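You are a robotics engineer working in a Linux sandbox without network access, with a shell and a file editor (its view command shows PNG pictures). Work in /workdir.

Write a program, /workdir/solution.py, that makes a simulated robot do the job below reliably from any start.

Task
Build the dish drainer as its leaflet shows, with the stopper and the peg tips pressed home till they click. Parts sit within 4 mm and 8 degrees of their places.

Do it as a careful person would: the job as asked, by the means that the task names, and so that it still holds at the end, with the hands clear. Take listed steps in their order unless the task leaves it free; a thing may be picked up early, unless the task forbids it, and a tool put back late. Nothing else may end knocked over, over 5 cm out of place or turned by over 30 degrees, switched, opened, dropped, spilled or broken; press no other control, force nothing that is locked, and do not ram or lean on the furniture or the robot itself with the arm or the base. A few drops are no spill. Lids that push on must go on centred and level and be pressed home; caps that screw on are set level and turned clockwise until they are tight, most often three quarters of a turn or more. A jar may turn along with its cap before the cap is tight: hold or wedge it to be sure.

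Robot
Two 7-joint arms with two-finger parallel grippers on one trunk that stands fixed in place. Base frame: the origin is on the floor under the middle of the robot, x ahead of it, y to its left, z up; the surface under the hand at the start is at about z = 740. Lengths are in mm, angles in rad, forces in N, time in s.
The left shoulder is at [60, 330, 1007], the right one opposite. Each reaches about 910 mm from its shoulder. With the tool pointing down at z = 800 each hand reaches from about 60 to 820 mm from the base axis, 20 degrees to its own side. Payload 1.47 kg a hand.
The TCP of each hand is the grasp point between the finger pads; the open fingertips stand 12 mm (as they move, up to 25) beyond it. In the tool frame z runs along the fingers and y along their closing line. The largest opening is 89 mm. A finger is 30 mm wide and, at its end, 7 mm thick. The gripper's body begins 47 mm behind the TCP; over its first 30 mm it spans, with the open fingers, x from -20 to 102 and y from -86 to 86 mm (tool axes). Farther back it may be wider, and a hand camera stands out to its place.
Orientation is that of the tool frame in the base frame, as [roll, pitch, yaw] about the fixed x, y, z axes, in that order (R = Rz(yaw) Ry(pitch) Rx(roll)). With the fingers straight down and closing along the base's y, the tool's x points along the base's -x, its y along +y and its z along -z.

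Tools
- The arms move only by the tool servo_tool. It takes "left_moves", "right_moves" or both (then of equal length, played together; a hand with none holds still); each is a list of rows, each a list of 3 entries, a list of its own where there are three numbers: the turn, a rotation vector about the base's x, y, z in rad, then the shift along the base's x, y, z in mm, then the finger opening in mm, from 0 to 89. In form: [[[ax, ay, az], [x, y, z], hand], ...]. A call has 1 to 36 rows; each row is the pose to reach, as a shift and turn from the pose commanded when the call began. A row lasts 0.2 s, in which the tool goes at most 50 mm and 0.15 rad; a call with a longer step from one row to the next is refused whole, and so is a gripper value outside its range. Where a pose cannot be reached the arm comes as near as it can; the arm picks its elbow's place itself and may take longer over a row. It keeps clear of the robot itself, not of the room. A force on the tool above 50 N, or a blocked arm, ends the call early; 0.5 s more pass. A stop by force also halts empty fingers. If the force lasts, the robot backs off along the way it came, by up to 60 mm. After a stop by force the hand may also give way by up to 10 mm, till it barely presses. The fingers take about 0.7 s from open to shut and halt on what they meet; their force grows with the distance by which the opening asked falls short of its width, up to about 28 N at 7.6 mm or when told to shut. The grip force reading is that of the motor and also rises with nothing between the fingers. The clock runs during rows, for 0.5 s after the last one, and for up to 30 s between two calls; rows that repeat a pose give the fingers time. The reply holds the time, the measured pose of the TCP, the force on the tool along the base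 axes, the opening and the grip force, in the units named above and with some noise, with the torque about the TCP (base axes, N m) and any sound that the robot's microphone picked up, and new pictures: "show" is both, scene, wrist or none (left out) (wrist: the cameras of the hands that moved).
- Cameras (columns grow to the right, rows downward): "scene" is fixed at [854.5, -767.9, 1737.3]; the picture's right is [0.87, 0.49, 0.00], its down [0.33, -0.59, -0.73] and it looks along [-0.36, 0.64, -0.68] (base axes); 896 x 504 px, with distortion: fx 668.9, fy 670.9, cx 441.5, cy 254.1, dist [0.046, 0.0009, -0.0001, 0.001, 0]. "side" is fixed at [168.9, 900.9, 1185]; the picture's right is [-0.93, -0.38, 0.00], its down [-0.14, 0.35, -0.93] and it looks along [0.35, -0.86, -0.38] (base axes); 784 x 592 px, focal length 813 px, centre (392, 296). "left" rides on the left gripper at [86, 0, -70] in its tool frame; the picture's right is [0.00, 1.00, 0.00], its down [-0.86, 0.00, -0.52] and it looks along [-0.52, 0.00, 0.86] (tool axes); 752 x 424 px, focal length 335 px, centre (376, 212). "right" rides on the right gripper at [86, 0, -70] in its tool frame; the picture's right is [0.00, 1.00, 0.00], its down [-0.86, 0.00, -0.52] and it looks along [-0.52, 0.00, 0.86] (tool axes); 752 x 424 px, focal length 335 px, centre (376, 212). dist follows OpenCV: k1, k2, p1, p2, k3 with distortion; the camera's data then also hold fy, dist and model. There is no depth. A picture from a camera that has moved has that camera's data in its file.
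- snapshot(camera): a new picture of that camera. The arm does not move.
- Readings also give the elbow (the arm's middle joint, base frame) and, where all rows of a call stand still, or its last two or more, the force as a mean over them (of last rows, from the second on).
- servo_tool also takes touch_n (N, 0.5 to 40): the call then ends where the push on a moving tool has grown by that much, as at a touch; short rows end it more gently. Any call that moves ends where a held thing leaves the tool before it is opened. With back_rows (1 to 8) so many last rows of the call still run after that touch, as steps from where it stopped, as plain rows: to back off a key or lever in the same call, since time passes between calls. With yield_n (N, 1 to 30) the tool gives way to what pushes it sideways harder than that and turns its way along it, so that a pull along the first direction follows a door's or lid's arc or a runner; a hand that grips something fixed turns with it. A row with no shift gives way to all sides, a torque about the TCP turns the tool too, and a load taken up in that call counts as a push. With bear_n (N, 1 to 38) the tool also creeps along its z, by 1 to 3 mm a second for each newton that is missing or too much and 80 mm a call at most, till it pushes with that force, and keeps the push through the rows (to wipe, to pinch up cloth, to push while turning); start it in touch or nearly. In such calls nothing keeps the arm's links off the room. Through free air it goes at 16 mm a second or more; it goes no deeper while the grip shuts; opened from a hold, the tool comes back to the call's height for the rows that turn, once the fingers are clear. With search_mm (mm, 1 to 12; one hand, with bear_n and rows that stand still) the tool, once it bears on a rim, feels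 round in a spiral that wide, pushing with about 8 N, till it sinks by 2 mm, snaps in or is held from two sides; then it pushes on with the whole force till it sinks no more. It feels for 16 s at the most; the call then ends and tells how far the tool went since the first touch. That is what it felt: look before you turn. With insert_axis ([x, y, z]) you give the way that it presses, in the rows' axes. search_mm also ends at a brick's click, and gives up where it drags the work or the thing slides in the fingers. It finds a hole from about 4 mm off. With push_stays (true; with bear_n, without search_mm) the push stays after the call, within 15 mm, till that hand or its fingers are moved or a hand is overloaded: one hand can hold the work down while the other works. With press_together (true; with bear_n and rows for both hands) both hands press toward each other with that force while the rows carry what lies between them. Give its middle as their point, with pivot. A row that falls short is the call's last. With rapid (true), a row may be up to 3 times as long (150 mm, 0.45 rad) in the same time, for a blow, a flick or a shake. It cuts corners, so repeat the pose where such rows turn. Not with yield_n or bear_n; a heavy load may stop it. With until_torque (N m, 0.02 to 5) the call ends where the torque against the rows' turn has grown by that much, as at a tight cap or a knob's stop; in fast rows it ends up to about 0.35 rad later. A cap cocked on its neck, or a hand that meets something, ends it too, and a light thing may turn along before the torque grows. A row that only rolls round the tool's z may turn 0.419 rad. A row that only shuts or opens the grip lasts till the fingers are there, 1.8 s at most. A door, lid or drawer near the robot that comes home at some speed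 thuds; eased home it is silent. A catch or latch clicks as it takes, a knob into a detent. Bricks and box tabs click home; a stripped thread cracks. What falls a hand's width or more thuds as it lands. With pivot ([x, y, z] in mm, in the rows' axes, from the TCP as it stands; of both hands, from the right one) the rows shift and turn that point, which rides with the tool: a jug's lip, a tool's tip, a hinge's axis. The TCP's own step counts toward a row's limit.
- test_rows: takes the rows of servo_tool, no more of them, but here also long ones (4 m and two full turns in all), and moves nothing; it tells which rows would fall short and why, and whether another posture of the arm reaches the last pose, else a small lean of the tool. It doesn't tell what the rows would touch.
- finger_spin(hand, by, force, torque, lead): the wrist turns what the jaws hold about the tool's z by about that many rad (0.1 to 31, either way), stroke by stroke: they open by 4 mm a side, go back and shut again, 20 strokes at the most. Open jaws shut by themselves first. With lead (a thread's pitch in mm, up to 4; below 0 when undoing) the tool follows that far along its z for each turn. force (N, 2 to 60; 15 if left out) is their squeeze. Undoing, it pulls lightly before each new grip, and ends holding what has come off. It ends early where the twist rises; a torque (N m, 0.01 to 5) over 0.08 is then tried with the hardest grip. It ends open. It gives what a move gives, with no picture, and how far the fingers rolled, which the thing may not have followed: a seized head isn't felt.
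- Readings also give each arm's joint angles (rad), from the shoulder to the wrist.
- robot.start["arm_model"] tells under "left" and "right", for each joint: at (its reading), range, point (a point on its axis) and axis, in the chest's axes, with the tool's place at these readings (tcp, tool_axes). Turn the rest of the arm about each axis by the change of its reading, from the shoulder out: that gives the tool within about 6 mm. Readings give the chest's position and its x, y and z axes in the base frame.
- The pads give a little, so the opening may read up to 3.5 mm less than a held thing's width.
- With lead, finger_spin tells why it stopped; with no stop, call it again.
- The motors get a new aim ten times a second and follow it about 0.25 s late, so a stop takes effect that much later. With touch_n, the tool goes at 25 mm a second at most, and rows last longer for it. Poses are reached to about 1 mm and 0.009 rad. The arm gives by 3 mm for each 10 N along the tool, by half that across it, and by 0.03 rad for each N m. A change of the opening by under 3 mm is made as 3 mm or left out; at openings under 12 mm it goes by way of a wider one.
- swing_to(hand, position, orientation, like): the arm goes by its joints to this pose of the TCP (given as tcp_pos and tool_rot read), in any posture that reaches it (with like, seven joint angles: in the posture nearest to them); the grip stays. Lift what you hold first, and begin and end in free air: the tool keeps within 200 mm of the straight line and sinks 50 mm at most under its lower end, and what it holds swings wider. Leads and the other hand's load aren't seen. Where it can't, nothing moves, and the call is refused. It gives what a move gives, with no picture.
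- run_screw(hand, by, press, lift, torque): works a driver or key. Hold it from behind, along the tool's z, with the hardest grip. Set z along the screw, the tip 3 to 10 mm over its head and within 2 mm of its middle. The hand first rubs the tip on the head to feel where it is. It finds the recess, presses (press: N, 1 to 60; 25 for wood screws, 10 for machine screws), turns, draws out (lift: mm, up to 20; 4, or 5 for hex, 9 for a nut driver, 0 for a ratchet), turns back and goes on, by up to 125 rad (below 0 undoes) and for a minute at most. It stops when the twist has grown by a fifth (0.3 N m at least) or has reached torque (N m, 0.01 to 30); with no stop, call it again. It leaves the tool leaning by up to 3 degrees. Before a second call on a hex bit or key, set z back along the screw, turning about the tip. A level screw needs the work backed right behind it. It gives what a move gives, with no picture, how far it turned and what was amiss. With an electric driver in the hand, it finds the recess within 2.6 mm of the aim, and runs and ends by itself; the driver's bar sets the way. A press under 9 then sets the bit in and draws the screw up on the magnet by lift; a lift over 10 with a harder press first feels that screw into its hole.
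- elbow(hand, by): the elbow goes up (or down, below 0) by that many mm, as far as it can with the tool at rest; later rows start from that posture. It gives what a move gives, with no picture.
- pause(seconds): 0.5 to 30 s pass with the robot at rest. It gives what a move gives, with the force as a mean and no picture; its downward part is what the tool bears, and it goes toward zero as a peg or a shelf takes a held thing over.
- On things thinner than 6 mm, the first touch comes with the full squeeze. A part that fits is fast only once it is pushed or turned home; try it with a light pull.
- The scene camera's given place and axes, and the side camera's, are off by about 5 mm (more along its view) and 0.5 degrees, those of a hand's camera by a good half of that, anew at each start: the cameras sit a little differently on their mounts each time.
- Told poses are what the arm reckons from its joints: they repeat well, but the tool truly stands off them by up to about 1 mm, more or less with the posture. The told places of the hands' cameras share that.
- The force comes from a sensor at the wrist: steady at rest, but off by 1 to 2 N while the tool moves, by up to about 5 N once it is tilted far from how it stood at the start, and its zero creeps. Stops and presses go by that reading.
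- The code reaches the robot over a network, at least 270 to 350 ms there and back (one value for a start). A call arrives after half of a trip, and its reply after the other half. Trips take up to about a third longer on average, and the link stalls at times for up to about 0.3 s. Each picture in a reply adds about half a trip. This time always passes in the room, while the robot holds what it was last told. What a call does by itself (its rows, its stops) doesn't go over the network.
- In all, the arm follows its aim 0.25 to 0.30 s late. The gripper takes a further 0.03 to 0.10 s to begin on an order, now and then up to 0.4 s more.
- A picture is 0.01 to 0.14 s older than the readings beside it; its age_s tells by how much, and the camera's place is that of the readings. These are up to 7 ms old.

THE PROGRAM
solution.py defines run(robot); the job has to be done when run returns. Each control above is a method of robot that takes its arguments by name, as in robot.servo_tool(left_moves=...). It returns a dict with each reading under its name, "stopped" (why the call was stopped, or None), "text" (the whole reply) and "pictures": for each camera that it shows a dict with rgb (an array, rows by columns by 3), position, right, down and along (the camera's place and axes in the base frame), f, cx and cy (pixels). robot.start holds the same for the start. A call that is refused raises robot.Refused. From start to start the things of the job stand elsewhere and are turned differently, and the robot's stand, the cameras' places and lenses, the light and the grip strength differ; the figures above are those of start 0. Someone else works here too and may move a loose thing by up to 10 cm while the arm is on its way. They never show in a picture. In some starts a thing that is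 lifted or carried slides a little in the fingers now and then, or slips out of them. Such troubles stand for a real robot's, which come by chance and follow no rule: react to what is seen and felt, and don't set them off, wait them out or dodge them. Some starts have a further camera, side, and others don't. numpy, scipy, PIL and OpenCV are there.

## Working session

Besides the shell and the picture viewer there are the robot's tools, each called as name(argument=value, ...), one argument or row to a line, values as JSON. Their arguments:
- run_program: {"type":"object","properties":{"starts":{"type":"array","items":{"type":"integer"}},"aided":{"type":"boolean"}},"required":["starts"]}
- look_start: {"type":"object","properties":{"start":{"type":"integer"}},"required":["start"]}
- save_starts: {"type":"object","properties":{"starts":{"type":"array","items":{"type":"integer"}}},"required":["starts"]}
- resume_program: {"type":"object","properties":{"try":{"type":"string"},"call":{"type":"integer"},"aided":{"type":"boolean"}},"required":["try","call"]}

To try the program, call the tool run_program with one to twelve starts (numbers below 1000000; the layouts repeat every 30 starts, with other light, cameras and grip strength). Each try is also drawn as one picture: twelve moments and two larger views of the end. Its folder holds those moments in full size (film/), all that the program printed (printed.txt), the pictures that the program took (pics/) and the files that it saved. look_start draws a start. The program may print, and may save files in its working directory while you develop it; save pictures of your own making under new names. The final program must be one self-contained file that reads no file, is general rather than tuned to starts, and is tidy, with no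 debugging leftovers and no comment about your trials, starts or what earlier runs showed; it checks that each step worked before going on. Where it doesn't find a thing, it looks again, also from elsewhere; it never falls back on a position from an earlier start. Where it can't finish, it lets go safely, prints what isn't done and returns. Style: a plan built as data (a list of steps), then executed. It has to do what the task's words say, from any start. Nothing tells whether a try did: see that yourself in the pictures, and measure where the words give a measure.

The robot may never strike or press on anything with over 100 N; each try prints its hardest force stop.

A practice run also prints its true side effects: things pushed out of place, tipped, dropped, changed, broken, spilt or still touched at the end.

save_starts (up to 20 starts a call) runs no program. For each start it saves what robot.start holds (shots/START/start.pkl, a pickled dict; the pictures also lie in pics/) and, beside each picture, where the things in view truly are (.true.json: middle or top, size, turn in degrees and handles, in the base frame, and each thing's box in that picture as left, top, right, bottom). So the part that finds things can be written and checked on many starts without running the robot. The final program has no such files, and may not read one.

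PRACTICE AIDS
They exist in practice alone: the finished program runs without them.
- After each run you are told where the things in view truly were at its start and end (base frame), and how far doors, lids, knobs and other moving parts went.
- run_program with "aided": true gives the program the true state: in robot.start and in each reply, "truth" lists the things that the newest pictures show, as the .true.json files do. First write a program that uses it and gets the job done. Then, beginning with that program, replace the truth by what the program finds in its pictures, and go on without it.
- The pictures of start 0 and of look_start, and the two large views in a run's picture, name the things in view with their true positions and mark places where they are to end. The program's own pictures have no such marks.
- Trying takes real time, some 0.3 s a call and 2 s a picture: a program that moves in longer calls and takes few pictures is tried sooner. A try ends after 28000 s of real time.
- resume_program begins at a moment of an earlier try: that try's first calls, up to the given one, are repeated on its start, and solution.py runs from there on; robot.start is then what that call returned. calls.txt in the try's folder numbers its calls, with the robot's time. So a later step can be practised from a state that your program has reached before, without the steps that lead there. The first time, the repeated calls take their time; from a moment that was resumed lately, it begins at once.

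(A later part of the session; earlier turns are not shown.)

```bash
cd /workdir; wc -l src/*.py debug_tail.py; cat src/00_head.py src/10_geometry.py src/20_parts.py
```

```text
   20 src/00_head.py
  133 src/10_geometry.py
  253 src/20_parts.py
  283 src/30_vision.py
  186 src/40_hand.py
   28 src/50_plan.py
  165 src/60_room.py
  277 src/70_job.py
   62 debug_tail.py
 1407 total
"""Builds the dish drainer in the order of its leaflet.

The hand cameras find the parts by matching edge models, and are themselves calibrated
on the tray. PLAN lists the steps. For each, a grasp is chosen that is in reach and clear
of everything, the part is picked up, measured in the fingers together with its place,
pushed home by feel, and looked at once more. Lengths are in mm, angles in rad, forces in N.
"""
import math
from dataclasses import dataclass, field
from itertools import islice, product

import cv2
import numpy as np
from scipy import fft
from scipy.spatial.transform import Rotation

TABLE_Z = 740.0
DEG = math.pi / 180


# ---------------------------------------------------------------- geometry

UP = np.array([0.0, 0.0, 1.0])


def pose(position=(0, 0, 0), rotation=None):
    """A rigid motion as a 4 x 4 matrix."""
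    T = np.eye(4)
    T[:3, 3] = position
    if rotation is not None:
        T[:3, :3] = rotation
    return T


def turn(x=0.0, y=0.0, z=0.0):
    """The pose that turns by a rotation vector."""
    return pose(rotation=Rotation.from_rotvec([x, y, z]).as_matrix())


def shift(x=0.0, y=0.0, z=0.0):
    return pose((x, y, z))


def upright(x, y, z, yaw=0.0):
    return shift(x, y, z) @ turn(z=yaw)


def inverse(T):
    return pose(-T[:3, :3].T @ T[:3, 3], T[:3, :3].T)


def apply(T, points):
    return np.asarray(points, float) @ T[:3, :3].T + T[:3, 3]


def rotvec(T):
    return Rotation.from_matrix(T[:3, :3]).as_rotvec()


def twist(six):
    """The pose of a shift and a rotation vector."""
    return shift(*six[:3]) @ turn(*six[3:])


def untwist(T):
    return np.r_[T[:3, 3], rotvec(T)]


def yaw_of(T):
    return math.atan2(T[1, 0], T[0, 0])


def lean_of(T):
    return math.acos(min(1.0, max(-1.0, T[2, 2])))


def norm(v):
    return float(np.linalg.norm(v))


def unit(v):
    return v / np.maximum(np.linalg.norm(v, axis=-1, keepdims=True), 1e-9)


def wrap(angle, period=2 * math.pi):
    return (angle + period / 2) % period - period / 2


def circle(radius, z, x=0.0, y=0.0, n=24):
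    a = np.arange(n) * 2 * math.pi / n
    return np.c_[x + radius * np.cos(a), y + radius * np.sin(a), np.full(n, float(z))]


def oblong(half_x, half_y, z, corner=0.0, x=0.0, y=0.0):
    """A level rectangle with round corners, anticlockwise from above."""
    points = []
    for k, (sx, sy) in enumerate([(1, 1), (-1, 1), (-1, -1), (1, -1)]):
        for a in (np.linspace(0, 1, 5) if corner else [0.5]):
            a = (k + a) * math.pi / 2
            points.append([x + sx * (half_x - corner) + corner * math.cos(a),
                           y + sy * (half_y - corner) + corner * math.sin(a), z])
    return np.array(points, float)


def lathe(profile, x=0.0, y=0.0):
    return np.vstack([circle(r, z, x, y) for r, z in profile])


class Box:
    """A solid box, for clearances and for what hides what."""

    def __init__(self, T, half):
        self.T, self.half = T, np.asarray(half, float)

    @staticmethod
    def between(low, high):
        low, high = np.asarray(low, float), np.asarray(high, float)
        return Box(pose((low + high) / 2), np.abs(high - low) / 2)

    @staticmethod
    def along(a, b, half):
        """A square bar from one point to another."""
        way = unit(b - a)
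        axis = unit(np.cross(UP, way) + (1e-6, 0, 0))
        return Box(shift(*(a + b) / 2) @ turn(*axis * math.acos(way[2])), (half, half, norm(b - a) / 2))

    def moved(self, T):
        return Box(T @ self.T, self.half)

    def local(self, points):
        return (points - self.T[:3, 3]) @ self.T[:3, :3]

    def distance(self, points):
        """Signed distance of each point from the surface."""
        d = np.abs(self.local(points)) - self.half
        return np.linalg.norm(np.maximum(d, 0), axis=-1) + np.minimum(d.max(axis=-1), 0)

    def hides(self, eye, points, margin=0.0):
        """Which of the points have this box between them and the eye."""
        start = self.local(eye)
        ray = self.local(points) - start
        ray[np.abs(ray) < 1e-9] = 1e-9
        a, b = (-self.half - margin - start) / ray, (self.half + margin - start) / ray
        enter, leave = np.minimum(a, b).max(axis=-1), np.maximum(a, b).min(axis=-1)
        return (enter < leave) & (leave > 0) & (enter < 1 - (2 + 2 * margin) / np.linalg.norm(ray, axis=-1))

    def skin(self, step):
        """Points spread over the surface."""
        axes = [np.linspace(-h, h, max(2, math.ceil(2 * h / step) + 1)) for h in self.half]
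        grid = np.stack(np.meshgrid(*axes), -1).reshape(-1, 3)
        return apply(self.T, grid[(np.abs(grid) > self.half - 1e-6).any(axis=1)])


# ---------------------------------------------------------------- the hand's shape

PAD_HALF = 15.0
FINGERS_DOWN = turn(x=math.pi)


def fingertip(opening):
    """How far the fingertips stand beyond the TCP; they swing on 55 mm links."""
    return math.sqrt(55 ** 2 - (opening / 2 - 9) ** 2) - 30


def finger_boxes(opening):
    tip, side = fingertip(opening), opening / 2
    boxes = []
    for s in (-1, 1):
        boxes += [Box.between((-PAD_HALF, s * side, tip - 38), (PAD_HALF, s * (side + 7), tip)),
                  Box.between((-PAD_HALF, s * (side + 6), tip - 42), (PAD_HALF, s * (side + 13), tip - 7)),
                  Box.between((-PAD_HALF, s * (side + 2), -50), (PAD_HALF, s * (side + 19), tip - 36))]
    return boxes


def body_boxes(opening):
    tip, side = fingertip(opening), opening / 2
    boxes = [Box.between((-24, -54, -100), (31, 54, -47)), Box.between((-40, -52, -165), (40, 52, -100)),
             Box.between((-58, -20, -124), (-30, 20, -84)), Box.between((35, -8, -126), (88, 8, -88)),
             Box.between((74, -15, -101), (111, 15, -63)), Box.between((-55, -55, -300), (55, 55, -165))]
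    for s in (-1, 1):
        boxes += [Box.between((-9, s * side, -88), (9, s * (side + 32), tip - 46)),
                  Box.between((-9, s * side, -88), (9, s * (0.8 * side + 54), 1.8 * tip - 80))]
    return boxes


# ---------------------------------------------------------------- the things

@dataclass
class Edge:
    """An edge that a camera can see.

    style is "outline" (of convex pieces), "rim" (an anticlockwise loop on a face that looks
    towards facing), "line" (an open rim) or "wire". looks lists colours, each with +1 where
    the inside has more of it than the outside and -1 where it has less.
    """
    style: str
    pieces: list
    looks: tuple
    trust: float = 1.0
    radius: float = 0.0
    sunk: bool = False
    facing: tuple = (0, 0, 1)


@dataclass
class Grasp:
    tool: np.ndarray
    width: float
    opening: float
    floor: float
    cost: float


@dataclass(eq=False)
class Kind:
    """A kind of thing; its frame stands in the middle of its foot. folds is its symmetry about z, 0 if round."""
    name: str
    edges: list
    solids: list
    folds: int
    grasps: list = field(default_factory=list)
    proof: float = 0.45

    def __post_init__(self):
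        self.skin = np.vstack([box.T[:3, 3] for box in self.solids] + [box.skin(8) for box in self.solids])
        self.height = self.skin[:, 2].max()

    def turns(self):
        n = self.folds or 24
        return [turn(z=2 * math.pi * k / n) for k in range(n)]


BRIGHT, DARK = (("light", 1),), (("light", -1),)
TEAL, RED, WOOD = (("teal", 1),), (("red", 1),), (("wood", 1),)
PALE = (("light", 1), ("wood", -1), ("light", -0.5))


def block(half_x, half_y, low, high, corner=0.0):
    return np.vstack([oblong(half_x, half_y, z, corner) for z in (low, high)])


def post(half_x, half_y, low, high, x=0.0, y=0.0):
    return Box.between((x - half_x, y - half_y, low), (x + half_x, y + half_y, high))


def walls(half_x, half_y, thick, high):
    return ([post(thick / 2, half_y, 0, high, x=s * (half_x - thick / 2)) for s in (-1, 1)]
            + [post(half_x, thick / 2, 0, high, y=s * (half_y - thick / 2)) for s in (-1, 1)])


def pinches(floor, width, spare, tilts, x=0.0, heading=0.0, cost=0.0):
    """Grasps about the upright line at x, with the fingers' lowest corner at height floor."""
    grasps = []
    for tilt in tilts:
        side = math.copysign(1, tilt)
        corner = (x - side * (PAD_HALF - 13 * min(abs(tilt) / 45, 1)), 0, floor)
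        tool = (turn(z=heading) @ shift(*corner) @ turn(y=-tilt * DEG) @ FINGERS_DOWN
                @ shift(side * PAD_HALF, 0, -fingertip(width)))
        grasps.append(Grasp(tool, width, width + spare, floor, cost + abs(tilt) / (20 if tilt > 0 else 10)))
    return grasps


def hoop_wire(n):
    a = np.linspace(0, math.pi, n)
    return np.vstack([(50, 0, 3), np.c_[50 * np.cos(a), 0 * a, 55.3 + 42.3 * np.sin(a)], (-50, 0, 3)])


def wire_boxes(points, radius):
    return [Box(shift(*(a + b) / 2) @ turn(y=-math.atan2(b[2] - a[2], b[0] - a[0])),
                (norm(b - a) / 2 + 1, radius, radius + 0.5)) for a, b in zip(points, points[1:])]


def printed(points):
    """Points of the leaflet, given across it and up its slope."""
    return np.array([(u, v * math.cos(60 * DEG), v * math.sin(60 * DEG)) for u, v in points])


FLOOR = 4.8
RAIL_X, RAIL_Y, PIN_X = -67.5, 50.0, 96.0
HOLES = [(k - 2.5) * 29.0 for k in range(6)]
SOCKETS = [(74.5, y) for y in (72.0, 0.0, -72.0)]
DRAIN, SEAT = (140.6, -62.0), (140.5, 42.0)
PINS = [(RAIL_X + x, y) for x in (-PIN_X, PIN_X) for y in (-RAIL_Y, RAIL_Y)]
TILTS = (0, 10, 20, 30, 40, 50, -12, -25)

TRAY = Kind(
    "tray",
    [Edge("outline", [block(180, 110.3, 0, 20.5, 8)], DARK, trust=0.3)]
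    + [Edge("outline", [lathe([(4.1, 5), (4.1, 16), (3.3, 18)], *p)], BRIGHT) for p in PINS]
    + [Edge("rim", [circle(6.25, 25.6, *p)], DARK) for p in SOCKETS]
    + [Edge("rim", [circle(10.65, 26.7, *p)], BRIGHT, trust=0.5) for p in SOCKETS]
    + [Edge("rim", [circle(8.95, 10.2, *DRAIN)], DARK), Edge("rim", [circle(13.1, 10.2, *DRAIN)], BRIGHT, trust=0.5),
       Edge("rim", [oblong(32, 57.8, 13.5, 0, *SEAT)], BRIGHT, trust=0.3)],
    walls(180, 110, 5, 21) + [post(180, 110, 0, FLOOR), post(13, 13, 0, 10, *DRAIN), post(32, 58, 0, 13, *SEAT)]
    + [post(4, 4, 0, 19, *p) for p in PINS] + [post(10.5, 10.5, 0, 27, *p) for p in SOCKETS],
    folds=1)

STOPPER = Kind(
    "stopper",
    [Edge("outline", [lathe([(8, 0), (8.7, 5.5)]), lathe([(13, 5.5), (13, 8.6)]), lathe([(7, 8.6), (7, 22), (5.6, 23.4)])], RED)],
    [post(13, 13, 0, 8.6), post(7, 7, 0, 23.4)],
    folds=0, grasps=pinches(10.5, 14, 14, TILTS))

RAIL = Kind(
    "rail",
    [Edge("outline", [block(105, 10, 0, 20)], WOOD, trust=0.4)]
    + [Edge("rim", [circle(4.3, 20, x)], DARK) for x in (-PIN_X, PIN_X)]
    + [Edge("rim", [circle(3.5, 20, x)], DARK) for x in HOLES],
    [post(105, 10, 0, 20)],
    folds=2, grasps=sum((pinches(4, 20, 14, (0, 15, 30, -15), x=x, cost=abs(x) / 15) for x in (0, -30, 30)), []))

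HOOP = Kind(
    "hoop",
    [Edge("wire", [hoop_wire(25)], PALE, radius=3.05)]
    + [Edge("line", [s * circle(1.9, 0, 50)[np.arange(-4, 5)]], PALE, facing=(s, 0, 0)) for s in (-1, 1)],
    wire_boxes(hoop_wire(7), 3),
    folds=2, grasps=pinches(69, 6, 8, (0, 15, 30), x=36), proof=0.4)

HOLDER = Kind(
    "holder",
    [Edge("outline", [block(54, 28, 0, 100, 4)], PALE, trust=0.5), Edge("rim", [oblong(51.5, 25.3, 100, 2)], DARK)]
    + [Edge("rim", [circle(1.75, 2.8, x + dx, y, n=12)], DARK, sunk=True)
       for x in (-35.3, 0, 35.3) for dx in (-5, 5) for y in (-11.3, 0, 11.3)],
    walls(54, 28, 2.7, 100),
    folds=2, grasps=pinches(70, 56, 18, TILTS)
    + pinches(78, 2.7, 14, (0, 20, 30, 40, 50), heading=math.pi / 2, cost=3.0), proof=0.4)
for wall_pinch in HOLDER.grasps[len(TILTS):]:
    wall_pinch.tool = shift(x=52.65) @ wall_pinch.tool

DIVIDER = Kind(
    "divider",
    [Edge("outline", [block(24, 1.5, 0, 112)], TEAL)],
    [post(24, 1.5, 0, 112)],
    folds=2, grasps=pinches(90, 3, 13, (0, 15, -12)) + pinches(99, 48, 12, (0, 10, 20, 30, 40), heading=math.pi / 2, cost=2.0))

PEG = Kind(
    "peg",
    [Edge("outline", [lathe([(5, 0), (6, 1), (6, 102)]), lathe([(4.5, 102), (4.5, 114), (3.6, 115)])],
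          (("wood", 1), ("light", 1), ("light", -0.5)))],
    [post(6, 6, 0, 115)],
    folds=0, grasps=pinches(70, 12, 14, TILTS), proof=0.4)

TIP = Kind(
    "tip",
    [Edge("outline", [lathe([(9, 0), (9, 15.3), (7.8, 18.5), (5.3, 20.2), (1, 21)])], TEAL)],
    [post(9, 9, 0, 21)],
    folds=0, grasps=pinches(3, 18, 14, TILTS))

RACK_HOLES = [36 * (k - 2.5) for k in range(6)]
HOOP_RACK = Kind(
    "hoop rack",
    [Edge("outline", [block(105, 10, 0, 20) + (0, y, 0) for y in (-50, 50)] + [block(105, 45, 0, 4)], WOOD, trust=0.4)]
    + [Edge("rim", [oblong(105, 10, 20, y=y)], WOOD + BRIGHT, trust=0.4) for y in (-50, 50)]
    + [Edge("rim", [circle(3.5, 20, x, y, n=12)], DARK) for x in RACK_HOLES for y in (-50, 50)],
    [post(105, 10, 0, 20, y=-50), post(105, 10, 0, 20, y=50), post(105, 60, 0, 5)],
    folds=2)

BLOCK_HOLES, BLOCK_SLOTS = (-90, -45, 0), (44, 89)
PEG_BLOCK = Kind(
    "peg block",
    [Edge("outline", [block(113, 35, 0, 25)], WOOD), Edge("rim", [oblong(113, 35, 25)], WOOD + BRIGHT, trust=0.5)]
    + [Edge("rim", [circle(6.3, 25, x)], DARK, trust=0.5) for x in BLOCK_HOLES],
    [post(113, 35, 0, 25)],
    folds=2)

LEAFLET_FACE = (0, -math.sin(60 * DEG), math.cos(60 * DEG))
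LEAFLET = Kind(
    "leaflet",
    [Edge("rim", [printed(p)], DARK, facing=LEAFLET_FACE)
     for p in ([(45, 17.5), (157, 17.5), (157, 86), (45, 86)], [(-197.5, 222), (-129.5, 196), (-106.5, 225), (-171.5, 248)])]
    + [Edge("line", [printed([(-165.5, 52), (-68.5, 18), (-35.5, 55)])], DARK, facing=LEAFLET_FACE)]
    + [Edge("line", [printed([(u, 131), (u + 70, 107), (u + 90, 135)])], DARK, facing=LEAFLET_FACE)
       for u in (-196.5, -95.5, 5.5, 106)],
    [Box(turn(x=60 * DEG) @ shift(0, 150, -4), (212, 158, 6)), post(150, 75, 0, 110, y=140), post(212, 100, 0, 4, y=100)],
    folds=1, proof=0.4)

RACKED = {
    HOOP_RACK: [(HOOP, upright(x, 0, 4, math.pi / 2)) for x in RACK_HOLES],
    PEG_BLOCK: [(PEG, upright(x, 0, 4)) for x in BLOCK_HOLES] + [(DIVIDER, upright(x, 0, 4, math.pi / 2)) for x in BLOCK_SLOTS],
}


class Thing:
    """A thing in the room. It moves along with its host: a rack, the tray, another part or a hand."""

    def __init__(self, kind, T, host=None):
        self.kind, self.host = kind, host
        self.T = T

    @property
    def T(self):
        return self.host.T @ self.local if self.host else self.local

    @T.setter
    def T(self, T):
        self.local = twist(untwist(inverse(self.host.T) @ T if self.host else T))

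    def attach(self, host):
        T, self.host = self.T, host
        self.T = T

    def boxes(self):
        T = self.T
        return [b.moved(T) for b in self.kind.solids]
```

```bash
cd /workdir; cat src/30_vision.py src/40_hand.py
```

```text
# ---------------------------------------------------------------- vision

COLOURS = {"light": (1 / 3, 1 / 3, 1 / 3), "teal": (-1, 0.55, 0.45), "red": (0.8, -0.5, -0.3), "wood": (0.7, 0.3, -1)}
PIXEL_ERROR = 1.0


def look_up(image, uv, how=cv2.INTER_LINEAR):
    uv = (uv - 0.5).astype(np.float32)
    return cv2.remap(image, uv[..., 0], uv[..., 1], how, borderMode=cv2.BORDER_REPLICATE)


class Camera:
    def __init__(self, T, f, centre):
        self.T, self.f, self.centre = T, f, np.asarray(centre, float)

    def project(self, points):
        """Pixels and depths of points."""
        q = (points - self.T[:3, 3]) @ self.T[:3, :3]
        return self.centre + self.f * q[..., :2] / np.maximum(q[..., 2:], 1.0), q[..., 2]

    def slopes(self, points):
        """How the pixels change as the points move: n x 2 x 3."""
        uv, depth = self.project(points)
        R = self.T[:3, :3]
        return (self.f * R.T[None, :2] - (uv - self.centre)[..., None] * R[:, 2]) / depth[:, None, None]

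    def trace(self, edge, T, step=3.0):
        """Points along an edge as it is seen from here, and their outward normals in the picture."""
        eye, found = self.T[:3, 3], []
        pieces = [apply(T, p) for p in edge.pieces]
        if edge.style in ("rim", "line") and unit(eye - pieces[0].mean(axis=0)) @ T[:3, :3] @ edge.facing < 0.25:
            return np.zeros((0, 3)), np.zeros((0, 2))
        pixels = [self.project(p)[0].astype(np.float32) for p in pieces]
        for k, (points, uv) in enumerate(zip(pieces, pixels)):
            order = cv2.convexHull(uv, returnPoints=False)[:, 0] if edge.style == "outline" else np.arange(len(uv))[::-1]
            if edge.style in ("outline", "rim"):
                order = np.r_[order, order[0]]
            points, uv = points[order], uv[order]
            depth = np.maximum(self.project(points)[1], 1.0)
            run = np.r_[0, np.cumsum(np.linalg.norm(np.diff(uv, axis=0), axis=1))]
            n = int(np.clip(run[-1] / step, 8, 240))
            at = (np.arange(n) + 0.5) * run[-1] / n
            i = np.clip(np.searchsorted(run, at) - 1, 0, len(run) - 2)
            t = (at - run[i]) / np.maximum(run[i + 1] - run[i], 1e-9)
            t = t * depth[i] / (t * depth[i] + (1 - t) * depth[i + 1])
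            X = points[i] + (points[i + 1] - points[i]) * t[:, None]
            normals = unit(uv[i + 1] - uv[i])[:, ::-1] * (1, -1)
            if edge.style == "wire":
                out = unit(np.cross(points[i + 1] - points[i], X - eye)) * edge.radius
                out *= np.sign(((self.project(X + out)[0] - self.project(X)[0]) * normals).sum(axis=1))[:, None]
                X, normals = np.vstack([X + out, X - out]), np.vstack([normals, -normals])
            for other in pixels[:k] + pixels[k + 1:]:
                hull = cv2.convexHull(other)
                keep = np.array([cv2.pointPolygonTest(hull, (u, v), True) < -1 for u, v in self.project(X)[0]], bool)
                X, normals = X[keep], normals[keep]
            found.append((X, normals))
        return np.vstack([f[0] for f in found]), np.vstack([f[1] for f in found])


class View(Camera):
    """A hand camera's picture. Its place follows the hand's calibration."""

    def __init__(self, hand, picture):
        self.hand, self.tool = hand, hand.T
        self.f, self.centre = picture["f"], np.array([picture["cx"], picture["cy"]])
        self.blinds = [b.moved(hand.T) for b in finger_boxes(hand.opening) + body_boxes(hand.opening)[:1]] + hand.other.boxes()
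        rgb = np.asarray(picture["rgb"], np.float32)[..., :3]
        self.size = np.array(rgb.shape[1::-1])
        few = rgb[::4, ::4].reshape(-1, 3)
        grey = few[(np.ptp(few, axis=1) < 0.25 * few.max(axis=1)) & (few.max(axis=1) < 245) & (few.min(axis=1) > 40)]
        self.rgb = rgb * (grey.mean() / grey.mean(axis=0)) if len(grey) > 500 else rgb
        self.cache = {}

    @property
    def T(self):
        return self.tool @ self.hand.mount

    def channel(self, colour):
        """The picture in one colour, and the slope per pixel at which an edge begins to count."""
        if colour not in self.cache:
            image = cv2.GaussianBlur(self.rgb @ np.float32(COLOURS[colour]), (0, 0), 0.7)
            grain = np.median(np.abs(image[::3, 2:] - image[::3, :-2])) / 2
            self.cache[colour] = image, max(2.5, 5 * float(grain))
        return self.cache[colour]

    def gradient(self, colour, blur):
        if (colour, blur) not in self.cache:
            image, least = self.channel(colour)
            dy, dx = np.gradient(cv2.GaussianBlur(image, (0, 0), blur))
            scale = np.sqrt(dx ** 2 + dy ** 2 + (2.5 * least / blur) ** 2)
            self.cache[colour, blur] = np.dstack([dx / scale, dy / scale])
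        return self.cache[colour, blur]

    def sees(self, points, hiding=()):
        uv, depth = self.project(points)
        seen = (depth > 20) & (uv > 4).all(axis=-1) & (uv < self.size - 4).all(axis=-1)
        if seen.any():
            eye, low, high = self.T[:3, 3], uv[seen].min(axis=0), uv[seen].max(axis=0)
            for box in list(hiding) + self.blinds:
                middle, far = self.project(box.T[:3, 3])
                size = norm(box.half) + 2
                spread = 2.5 * self.f * size / max(far - size, 1e-3)
                if (middle + spread > low).all() and (middle - spread < high).all():
                    seen[seen] = ~box.hides(eye, points[seen], 0.7)
        return seen

    def samples(self, kind, T, hiding):
        """The visible edge points of a thing: (looks, points, normals, trust) for each sort of edge."""
        sorts = {}
        for edge in kind.edges:
            X, normals = self.trace(edge, T)
            sorts.setdefault((edge.looks, edge.sunk), []).append((X, normals, np.full(len(X), edge.trust)))
        found = []
        for (looks, sunk), parts in sorts.items():
            X, normals, trust = (np.concatenate(p) for p in zip(*parts))
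            seen = self.sees(X, hiding + [b.moved(T) for b in kind.solids if sunk])
            if seen.any():
                found.append((looks, X[seen], normals[seen], trust[seen]))
        return found

    def nearest_edges(self, looks, points, normals, reach):
        """For each point, how far out along its normal the picture has an edge, and how clear that is (0 to 1)."""
        offsets = np.arange(-reach - 1, reach + 1.1, 0.5)
        lines = self.project(points)[0][:, None] + normals[:, None] * offsets[:, None]
        along = (normals[:, ::-1] * (1, -1))[:, None]
        slope = 0
        for colour, sign in looks:
            image, least = self.channel(colour)
            profile = sum(look_up(image, lines + k * along, cv2.INTER_CUBIC) for k in (-1, 0, 1)) / 3
            slope = np.maximum(slope, sign * (profile[:, :-2] - profile[:, 2:]) / least)
        left, mid, right, offsets = slope[:, :-2], slope[:, 1:-1], slope[:, 2:], offsets[2:-2]
        peaks = np.where((mid >= left) & (mid > right), mid, 0)
        best = np.arange(len(points)), (peaks * np.exp(-(offsets / reach) ** 2)).argmax(axis=1)
        fine = 0.25 * (left[best] - right[best]) / np.minimum(left[best] - 2 * mid[best] + right[best], -1e-6)
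        return offsets[best[1]] + np.clip(fine, -0.3, 0.3), peaks[best] ** 2 / (1 + peaks[best] ** 2)


@dataclass
class Fit:
    T: np.ndarray
    support: float
    count: int

    def proves(self, kind, leniency=1.0):
        return self.count >= 10 and self.support * leniency >= kind.proof


def motion_slopes(slopes, points, frame):
    """How pixels change with a twist of the points in a frame: n x 2 x 6."""
    g = slopes @ frame[:3, :3]
    return np.concatenate([g, np.cross(apply(inverse(frame), points)[:, None], g)], axis=-1)


def rough_twist(kind, T, views, sigma, frame, hiding):
    """The twist, among many drawn within sigma, that lays the model best on the pictures' edges."""
    sets = []
    for view in views:
        for looks, X, normals, trust in view.samples(kind, T, hiding):
            few = slice(None, None, 1 + len(X) // 150)
            X, normals = X[few], normals[few]
            sets.append((view, looks, view.project(X)[0], motion_slopes(view.slopes(X), X, frame), normals, trust[few]))
    best, random = np.zeros(6), np.random.default_rng(0)
    total = sum(s[5].sum() for s in sets)
    for spread, blur, count in ((1.2, 2.5, 1500), (0.5, 2.5, 400), (0.3, 1.2, 400), (0.12, 1.2, 300)) if sets else ():
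        tries = np.vstack([best, best + spread * sigma * random.standard_normal((count, 6))])
        score = -0.006 * ((tries / sigma) ** 2).sum(axis=1)
        for view, looks, uv, J, normals, trust in sets:
            pixels = uv + np.einsum("nij,kj->kni", J, tries, optimize=True)
            match = 0
            for colour, sign in looks:
                match = np.maximum(match, -sign * (look_up(view.gradient(colour, blur), pixels) * normals).sum(axis=-1))
            score += match ** 2 @ trust / total
        best = tries[score.argmax()]
    return best


def fit(kind, T, views, sigma, frame=None, hiding=(), mount_sigma=None):
    """Refine a pose on the pictures' edges; sigma is the doubt about it, as a twist in frame.

    With mount_sigma the camera's place on the hand is refined along with it.
    """
    frame, hiding = T if frame is None else frame, list(hiding)
    hand, mount = views[0].hand, views[0].hand.mount
    doubt = np.maximum(np.r_[sigma, 0.3, np.zeros(6) if mount_sigma is None else mount_sigma], 1e-5)
    x = np.zeros(13)
    if mount_sigma is None:
        x[:6] = rough_twist(kind, T, views, doubt[:6], frame, hiding)
    support, count = 0.0, 0
    for reach in (4.0, 3.0, 2.0, 2.0) if mount_sigma is None else (12.0, 9.0, 6.0, 4.0, 3.0, 2.0, 2.0):
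        now, rows = frame @ twist(x[:6]) @ inverse(frame) @ T, []
        for view in views:
            for looks, X, normals, trust in view.samples(kind, now, hiding):
                offset, clear = view.nearest_edges(looks, X, normals, reach)
                slopes = normals[:, None] @ view.slopes(X)
                J = np.c_[motion_slopes(slopes, X, frame @ twist(x[:6]))[:, 0], np.ones(len(X)),
                          -motion_slopes(slopes, X, view.T)[:, 0]]
                rows.append((J, offset - x[6], clear, trust))
        if not rows:
            return Fit(T, 0.0, 0)
        J, miss, clear, trust = (np.concatenate(r) for r in zip(*rows))
        change = np.zeros(13)
        for scale in np.linspace(reach, max(reach / 4, 0.6), 5):
            weight = trust * clear / (1 + ((miss - J @ change) / scale) ** 2) ** 2 / PIXEL_ERROR ** 2
            change = np.linalg.solve(J.T @ (J * weight[:, None]) + np.diag(doubt ** -2), J.T @ (weight * miss) - x / doubt ** 2)
        x += change
        if mount_sigma is not None:
            hand.mount = mount @ twist(x[7:])
        support = float(trust * clear @ np.exp(-((miss - J @ change) / 1.5) ** 2) / trust.sum())
        count = len(miss)
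    return Fit(frame @ twist(x[:6]) @ inverse(frame) @ T, support, count)


class Survey:
    """Pictures laid onto level planes over a part of the table, to search them for things."""

    def __init__(self, views, low, high, cell=2.5):
        self.views, self.cell = views, cell
        self.xs, self.ys = np.arange(low[0], high[0], cell), np.arange(low[1], high[1], cell)
        self.shape = tuple(fft.next_fast_len(len(a) + int(230 / cell)) for a in (self.xs, self.ys))
        self.planes, self.spectra = {}, {}

    def plane(self, z):
        if z not in self.planes:
            X = np.stack(np.broadcast_arrays(self.xs[:, None], self.ys, z), -1)
            self.planes[z] = []
            for view in self.views:
                seen = cv2.resize(np.float32(view.sees(X[::3, ::3])), X.shape[1::-1]) > 0.99
                self.planes[z].append((view, np.float32(view.project(X)[0]), seen))
        return self.planes[z]

    def spectrum(self, colour, z):
        """The spectrum of the edge directions at height z, as complex numbers."""
        if (colour, z) not in self.spectra:
            total, count = 0, 0
            for view, uv, seen in self.plane(z):
                image, least = view.channel(colour)
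                if colour in ("teal", "red"):
                    image = np.maximum(image - 0.35 * view.channel("light")[0], 0) * 2
                flat = cv2.GaussianBlur(look_up(cv2.GaussianBlur(image, (0, 0), 1.0), uv), (0, 0), 0.8)
                dx, dy = np.gradient(flat)
                total = total + seen * (dx + 1j * dy) / np.sqrt(dx ** 2 + dy ** 2 + (2 * least) ** 2)
                count = count + seen
            self.spectra[colour, z] = fft.fft2(np.complex64(total / np.maximum(count, 1)), self.shape)
        return self.spectra[colour, z]

    def search(self, kind, rest=np.eye(4), yaws=None):
        """Yields the likeliest poses of a thing that rests on the table like that, best first."""
        above = Camera(shift(z=600) @ FINGERS_DOWN, 600.0, (0, 0))
        layers = {}
        for edge in kind.edges:
            X, normals = above.trace(edge, rest, step=2.0)
            if edge.sunk or not len(X):
                continue
            colour, sign = edge.looks[0]
            for (x, y, z), (u, v) in zip(X, normals):
                darker = sign * (u - 1j * v)
                mark = (x + 1j * y + 1.2 * darker, -darker / math.sqrt(len(X)))
                layers.setdefault((colour, TABLE_Z + 10 * round(z / 10)), []).append(mark)
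        layers = {key: np.array(marks).T for key, marks in layers.items()}
        weight = sum(np.abs(marks[1]).sum() for marks in layers.values())
        size = max(np.abs(marks[0]).max() for marks in layers.values())
        standing = lean_of(rest) < 0.1
        if yaws is None:
            span = 2 * math.pi / (max(kind.folds, 1) if standing else 1)
            yaws = [0.0] if standing and not kind.folds else np.arange(0, span, min(2 * self.cell / size, 0.3))
        best = np.zeros((len(self.xs), len(self.ys)), np.float32)
        best_yaw = np.zeros_like(best)
        for yaw in yaws:
            product = 0
            for key, marks in layers.items():
                where, normals = marks * np.exp(1j * yaw)
                stencil = np.zeros(self.shape, np.complex64)
                np.add.at(stencil, (np.rint(where.real / self.cell).astype(int), np.rint(where.imag / self.cell).astype(int)), normals)
                product = product + self.spectrum(*key) * fft.fft2(stencil).conj()
            score = fft.ifft2(product).real[:best.shape[0], :best.shape[1]] / weight
            best_yaw[score > best] = yaw
            best = np.maximum(best, score)
        while best.max() > 0.15:
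            i, j = np.unravel_index(best.argmax(), best.shape)
            yield upright(self.xs[i], self.ys[j], TABLE_Z, float(best_yaw[i, j])) @ rest
            best[np.hypot(self.xs[:, None] - self.xs[i], self.ys - self.ys[j]) < max(16, min(size / 2, 25))] = 0


# ---------------------------------------------------------------- the hands

class Trouble(Exception):
    """Something did not go as planned."""


def heading_of(tool):
    """The way a tool's camera side faces, from its closing line."""
    return math.atan2(tool[0, 1], -tool[1, 1])


def raised(T, by):
    return shift(z=by) @ T


class Hand:
    """An arm with its gripper and camera. T is the measured pose of its tool, aim the commanded one."""

    def __init__(self, robot, name, side):
        self.robot, self.name, self.side = robot, name, side
        start = robot.start
        self.shoulder = np.add(start["chest position"], start["arm_model"][name]["point"][0])
        self.heard, self.other = "", None
        self.read(start)
        self.aim, self.asked = self.T, min(self.opening, 89.0)
        camera = start["pictures"][name]
        axes = Rotation.from_matrix(np.array([camera["right"], camera["down"], camera["along"]]).T)
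        self.mount = inverse(self.T) @ pose(camera["position"], axes.as_matrix())
        self.home = upright(*self.shoulder + (250, 215 * side, 10), 40 * DEG * side) @ FINGERS_DOWN

    def read(self, reply):
        def reading(name):
            return np.array(reply[f"{self.name}_{name}"], float)

        self.T = pose(reading("tcp_pos"), Rotation.from_euler("xyz", reading("tool_rot")).as_matrix())
        self.opening, self.force = float(reading("opening")), reading("ft_force")
        self.elbow, joints = reading("elbow"), reading("joint angles")
        forearm = self.wrist(self.T) - self.elbow
        self.wound = max(abs(joints[0]), abs(joints[2])) > 1.45
        rough = math.atan2(forearm[1], forearm[0]) + self.side * joints[6]
        self.heading = rough + wrap(heading_of(self.T) - rough)
        self.heard += " " + str(reply.get("heard", ""))

    def boxes(self):
        return ([box.moved(self.T) for box in finger_boxes(self.opening) + body_boxes(self.opening)]
                + [Box.along(self.wrist(self.T), self.elbow, 55)])

    @staticmethod
    def wrist(tool):
        return apply(tool, (0, 0, -247))

    def facing(self, point):
        x, y, _ = point - self.shoulder
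        return math.atan2(y, x)

    def bearing(self, tool):
        return self.facing(self.wrist(tool))

    def spin(self, tool):
        """How far the wrist is wound from its middle."""
        return wrap(heading_of(tool) - self.bearing(tool))

    def reach(self, tool):
        """How far the arm is from being stretched, and from being folded up."""
        x, y, z = apply(inverse(tool), self.shoulder) + (0, 0, 247)
        span = math.hypot(math.hypot(x, y) - 76, z)
        return 644 - span, span - 235

    def within_reach(self, tool):
        """The nearest pose at the same height that the arm reaches with ease."""
        for _ in range(60):
            far, near = self.reach(tool)
            if min(far, near) > 8:
                break
            tool = shift(*unit((tool[:3, 3] - self.shoulder) * (1, 1, 0)) * math.copysign(5, far - near)) @ tool
        return tool

    def leg(self, start, heading, end):
        """The pose as a function of the share of the way, and the turn in all. The wrist never winds past its end."""
        swing = wrap(heading_of(end) - heading)
        if abs(swing) > 0.3:
            swing = self.bearing(end) + self.spin(end) - heading
        lean = rotvec(inverse(start) @ turn(z=-swing) @ end)

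        def at(share):
            rotation = (turn(z=share * swing) @ start @ turn(*share * lean))[:3, :3]
            return pose(start[:3, 3] + share * (end[:3, 3] - start[:3, 3]), rotation)

        return at, swing, abs(swing) + norm(lean)

    def poses(self, waypoints, step, start=None):
        """Poses along the waypoints, at most step apart: a list for each leg."""
        here, heading = (self.aim, self.heading) if start is None else (start, self.bearing(start) + self.spin(start))
        legs = []
        for there in waypoints:
            at, swing, angle = self.leg(here, heading, there)
            n = 1 + int((norm(there[:3, 3] - here[:3, 3]) + 110 * angle) / step)
            legs.append([at((k + 1) / n) for k in range(n)])
            here, heading = there, heading + swing
        return legs

    def rows(self, poses):
        return [[rotvec(T @ inverse(self.aim)).tolist(), (T[:3, 3] - self.aim[:3, 3]).tolist(), self.asked] for T in poses]

    def can_follow(self, waypoints):
        poses = sum(self.poses(waypoints, 200), [])
        rows, last = self.rows(poses), np.zeros(3)
        for row in rows:
            axis = unit(np.array(row[0]))
            last = row[0] + axis * 2 * math.pi * round((last - row[0]) @ axis / (2 * math.pi))
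            row[0] = last.tolist()
        return "fall short" not in self.robot.test_rows(**{f"{self.name}_moves": rows[:36]})["text"]

    def play(self, poses, **options):
        """One call of the servo. Tells whether it ran to its end."""
        reply = self.robot.servo_tool(**{f"{self.name}_moves": self.rows(poses)}, **options)
        self.read(reply)
        off = untwist(inverse(poses[-1]) @ self.T)
        if reply["stopped"] or "bear_n" in options or norm(off[:3]) > 3 or norm(off[3:]) > 0.03:
            self.aim = self.T
        else:
            self.aim = poses[-1] @ twist(0.2 * off) if norm(self.force) < 3 else poses[-1]
        return not reply["stopped"]

    def is_at(self, target):
        return norm(self.T[:3, 3] - target[:3, 3]) < 4 and norm(rotvec(inverse(target) @ self.T)) < 0.04

    def move(self, target, step=45.0):
        """Go straight to a pose through free air, easing in and out."""
        for _ in range(2):
            at, _, angle = self.leg(self.aim, self.heading, target)
            distance = norm(target[:3, 3] - self.aim[:3, 3])
            calls = 1 + int(max(angle / 2.8, distance / (21 * step)))
            n = 1 + int(1.5 * max(distance / step, angle / 0.14) / calls)
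            shares = np.minimum(np.arange(1, n + 2) / n, 1)
            for k in range(calls):
                if not self.play([at((k + s * s * (3 - 2 * s)) / calls) for s in shares]):
                    raise Trouble(f"the {self.name} hand was stopped on its way")
            if self.is_at(target):
                return
        raise Trouble(f"the {self.name} hand fell short of its aim")

    def feel(self, target, force, step=4.0):
        """Go slowly to a pose. Tells whether it got there without meeting this force."""
        at = self.leg(self.aim, self.heading, target)[0]
        n = min(36, 1 + int(norm(target[:3, 3] - self.aim[:3, 3]) / step))
        return self.play([at((k + 1) / n) for k in range(n)], touch_n=force)

    def press(self, force, **options):
        """Bear straight down with this force, and ease off again."""
        self.play([self.aim] * 7, bear_n=force, insert_axis=[0, 0, -1], **options)

    def grip(self, opening, at=None):
        self.asked = float(min(max(opening, 0), 89))
        self.play([self.aim if at is None else at] * 4)

    def look(self):
        return View(self, self.robot.snapshot(camera=self.name)["pictures"][self.name])

    def viewpoint(self, target, distance, heading=0.0, tilt=0.0):
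        """The tool pose from which the camera looks straight at a point."""
        tool = turn(z=heading) @ turn(y=-tilt) @ FINGERS_DOWN
        return shift(*target - apply(tool @ self.mount, (0, 0, distance))) @ tool

    def unwind(self):
        """At home, take the posture from which the most is in reach."""
        reply = self.robot.swing_to(hand=self.name, position=self.home[:3, 3].tolist(), like=[-0.7, -0.3, 0, 2.15, 0, 1.25, 0],
                                    orientation=Rotation.from_matrix(self.home[:3, :3]).as_euler("xyz").tolist())
        self.read(reply)
        self.aim = self.home

    def clearance(self, tool, opening, cloud, load=()):
        """The least distance between a cloud of points and the hand, its load and its forearm at this pose."""
        local = apply(inverse(tool), cloud)
        boxes = finger_boxes(opening) + body_boxes(opening) + list(load)
        ahead = max(box.T[2, 3] + norm(box.half) for box in boxes)
        near = local[(np.abs(local[:, :2]) < 160).all(axis=1) & (local[:, 2] < ahead + 30)]
        gap = min([40.0] + [box.distance(near).min() for box in boxes if len(near)])
        wrist = self.wrist(tool)
        high, arm = cloud[cloud[:, 2] > min(wrist[2], self.shoulder[2]) - 110] - wrist, self.shoulder - wrist
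        if len(high):
            along = np.clip(high @ arm / (arm @ arm), 0, 1)
            gap = min(gap, np.linalg.norm(high - along[:, None] * arm, axis=1).min() - 65)
        return float(gap)
```

```bash
cd /workdir; cat src/50_plan.py src/60_room.py
```

```text
# ---------------------------------------------------------------- the plan

@dataclass(eq=False)
class Step:
    """Put a part at its place on the tray. It meets its seat entry above that; on lists the steps it rests on."""
    words: str
    kind: Kind
    place: np.ndarray
    entry: float
    on: tuple = ()
    press: float = 12.0
    clicks: bool = False


STOPPER_STEP = Step("stopper in the drain", STOPPER, upright(*DRAIN, 5.5), 4.7, press=30, clicks=True)
RAIL_STEPS = tuple(Step(f"rail {k + 1} on its pins", RAIL, upright(RAIL_X, y, FLOOR), 14) for k, y in enumerate((RAIL_Y, -RAIL_Y)))
HOOP_STEPS = tuple(Step(f"hoop {k + 1} in the rails", HOOP, upright(RAIL_X + x, 0, FLOOR, math.pi / 2), 20, RAIL_STEPS)
                   for k, x in enumerate(HOLES))
HOLDER_STEP = Step("cutlery holder in its seat", HOLDER, upright(*SEAT, FLOOR, math.pi / 2), 9.5)
DIVIDER_STEPS = tuple(Step(f"divider {k + 1} in the holder", DIVIDER, HOLDER_STEP.place @ upright(x, 0, 4.3, math.pi / 2), 96, (HOLDER_STEP,))
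                      for k, x in enumerate((18, -18)))
PEG_STEPS = tuple(Step(f"peg {k + 1} in its socket", PEG, upright(*p, FLOOR), 23) for k, p in enumerate(SOCKETS))
TIP_STEPS = tuple(Step(f"tip {k + 1} on its peg", TIP, peg.place @ shift(z=102), 13, (peg,), press=30, clicks=True)
                  for k, peg in enumerate(PEG_STEPS))

PLAN = [STOPPER_STEP, *RAIL_STEPS, *HOOP_STEPS, HOLDER_STEP, *DIVIDER_STEPS, *PEG_STEPS, *TIP_STEPS]


# ---------------------------------------------------------------- what stands where, and the ways between

WORK_AREA = (170, -540), (970, 570)
STOCK = [(RAIL, 2), (HOLDER, 1), (HOOP_RACK, 1), (PEG_BLOCK, 1), (STOPPER, 1), (TIP, 3)]


def doubt(across, height=0.3, lean=0.0, yaw=0.0):
    """The doubt about a standing thing's pose, from mm and degrees."""
    return np.array([across, across, height, lean * DEG, lean * DEG, yaw * DEG])


def level(T):
    """The pose stood upright."""
    return upright(*T[:3, 3], yaw_of(T))


@dataclass
class Handling:
    """How a part gets to its place: pick and place are its turns about its own axis at either end."""
    hand: Hand
    grasp: Grasp
    pick: np.ndarray
    place: np.ndarray
    cost: float


class Room:
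    def __init__(self):
        self.things, self.shunned = [], []

    def boxes(self, *without):
        return [box for thing in self.things if thing not in without for box in thing.boxes()]

    def cloud(self, *without):
        return np.vstack([apply(thing.T, thing.kind.skin) for thing in self.things if thing not in without])

    def all(self, kind):
        return [thing for thing in self.things if thing.kind is kind]

    def is_vacant(self, kind, T, *without):
        points = apply(T, kind.skin[::1 + len(kind.skin) // 400])
        return all(box.distance(points).min() > -1.5 for box in self.boxes(*without))

    def refresh(self, thing, views, sigma, frame=None):
        """Measure a thing anew. Tells whether it is about where it was."""
        sigma = sigma * (1, 1, 1, 1, 1, bool(thing.kind.folds) or frame is not None)
        found = fit(thing.kind, thing.T, views, sigma, frame, self.boxes(thing))
        if found.proves(thing.kind):
            thing.T = found.T
        return found.proves(thing.kind)

    def carried_by(self, host):
        return [thing for thing in self.things if thing.host is host]

    def sightings(self, kind, survey, yaws, without, leniency):
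        """Yields the poses at which the survey shows a thing of this kind that is not known yet, the clearest first."""
        sigma, hiding = doubt(3, yaw=2 if kind.folds else 0), self.boxes(*without)
        likely = (T for T in islice(survey.search(kind, yaws=yaws), 80) if self.is_vacant(kind, T, *without))
        for _ in range(4):
            fits = [fit(kind, T, survey.views, sigma, hiding=hiding) for T in islice(likely, 6)]
            for found in sorted(fits, key=lambda f: -f.support * f.count / (f.count + 20)):
                if found.proves(kind, leniency) and self.is_vacant(kind, found.T, *without):
                    yield found.T

    def locate(self, thing, survey, yaws=None, leniency=1.0):
        """Find a thing in a survey; a rack counts only if its parts are seen in it. Tells whether it was found."""
        kind, parts = thing.kind, self.carried_by(thing)

        def fullness(T):
            hiding = [box.moved(T) for box in kind.solids]
            return np.mean([fit(part.kind, T @ part.local, survey.views, doubt(1, lean=1), hiding=hiding).support for part in parts])

        for T in self.sightings(kind, survey, yaws, [thing] + parts, leniency):
            if kind in RACKED and parts:
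                score, T = max(((fullness(T @ half), T @ half) for half in kind.turns()), key=lambda pair: pair[0])
                if score < 0.3:
                    continue
            thing.T = T
            return True
        return False

    def spot(self, kind, survey, yaws=None, leniency=1.0):
        """Add one more thing of a kind, if the survey shows it."""
        thing = Thing(kind, pose())
        family = [thing] + [Thing(k, local, thing) for k, local in RACKED.get(kind, ())]
        self.things += family
        if self.locate(thing, survey, yaws, leniency):
            return thing
        del self.things[-len(family):]
        return None

    def strain(self, hand, tool, lift):
        """What it costs the arm to be at this pose and to rise from it."""
        (far, near), (far_up, near_up) = hand.reach(tool), hand.reach(raised(tool, lift))
        ease, spin = min(far, near, far_up, near_up), abs(hand.spin(tool))
        if ease < 0 or spin > 130 * DEG:
            return math.inf
        shunned = sum(5 for other, T in self.shunned if other is hand and norm(untwist(inverse(T) @ tool) / (40, 40, 40, .5, .5, .5)) < 1)
        across = max(0, -hand.side * tool[1, 3] - 60) / 100
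        return (spin / 1.3) ** 2 + max(0, 40 - ease) / 15 + max(0, -hand.reach(raised(tool, lift + 90))[0]) / 30 + across + shunned

    def best_turn(self, hand, kind, grasp, T, lift, cloud, limit):
        """The cheapest of a thing's like poses for this grasp, and its cost."""
        best = limit, None
        options = [(self.strain(hand, level(T) @ half @ grasp.tool, lift), half) for half in kind.turns()]
        for cost, half in sorted(options, key=lambda option: option[0]):
            if cost >= best[0]:
                break
            tool = level(T) @ half @ grasp.tool
            gap = min(hand.clearance(raised(tool, up), grasp.opening, cloud) for up in (0, lift / 2, lift))
            if gap > 1 and cost + 12 / min(gap, 12) - 1 < best[0]:
                best = cost + 12 / min(gap, 12) - 1, half
        return best

    def handling(self, hands, thing, goal, entry):
        """The cheapest way to take a thing and put it at its goal."""
        best, kind, cloud = Handling(None, None, None, None, 40.0), thing.kind, self.cloud(thing)
        for grasp in sorted(kind.grasps, key=lambda g: g.cost):
            for hand in hands:
                cost, pick = self.best_turn(hand, kind, grasp, thing.T, lift_of(kind, grasp), cloud, best.cost - grasp.cost)
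                if pick is not None:
                    more, place = self.best_turn(hand, kind, grasp, goal, max(entry + 25, lift_of(kind, grasp)), cloud,
                                                 best.cost - grasp.cost - cost)
                    if place is not None:
                        best = Handling(hand, grasp, pick, place, grasp.cost + cost + more)
        if best.hand is None:
            raise Trouble(f"no grasp of the {kind.name} is in reach and clear")
        return best

    def route(self, hand, start, target, opening, load=None, held=None):
        """Waypoints from start to target, up, across and down, as low as is safe. load is held at that pose in the tool."""
        cloud = np.vstack([self.cloud(load)] + [box.skin(25) for box in hand.other.boxes()])
        boxes = [box.moved(held) for box in load.kind.solids] if load else []
        lowest = np.vstack([box.skin(300) for box in boxes + finger_boxes(opening)])

        def free(start, way, least):
            return all(min(hand.reach(T)) >= -3 and hand.clearance(T, opening, cloud, boxes) >= least
                       for leg in hand.poses(way, 20, start) for T in leg)

        def climb(T, height):
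            least = min(10, hand.clearance(T, opening, cloud, boxes) - 1.5)
            for aside in [np.zeros(3), *circle(40, 0, n=8), *circle(90, 0, n=8)]:
                low = shift(*aside) @ T
                way = [low, hand.within_reach(raised(low, height - T[2, 3]))]
                if free(T, way, least) and hand.clearance(way[1], opening, cloud, boxes) >= 20:
                    return way
            return None

        base = max(max(T[2, 3], T[2, 3] + TABLE_Z + 60 - apply(T, lowest)[:, 2].min()) for T in (start, target))
        for height in base + np.arange(0, 260, 25):
            up, down = climb(start, height), climb(target, height)
            for pull in (0, 80, 160, -80) if up and down else ():
                middle = hand.poses([down[1]], 5, up[1])[0]
                across = [shift(x=-pull) @ middle[len(middle) // 2], down[1]] if pull else [down[1]]
                if free(up[1], across, 20):
                    way = [start] + up + across + [down[0], target]
                    return [b for a, b in zip(way, way[1:]) if not np.allclose(a, b, atol=1e-3)]
        raise Trouble(f"there is no free way for the {hand.name} hand")


def lift_of(kind, grasp):
    """How far the hand rises to clear a thing, or to draw it out of its rack."""
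    return max(kind.height - grasp.floor + 10, 34)
```

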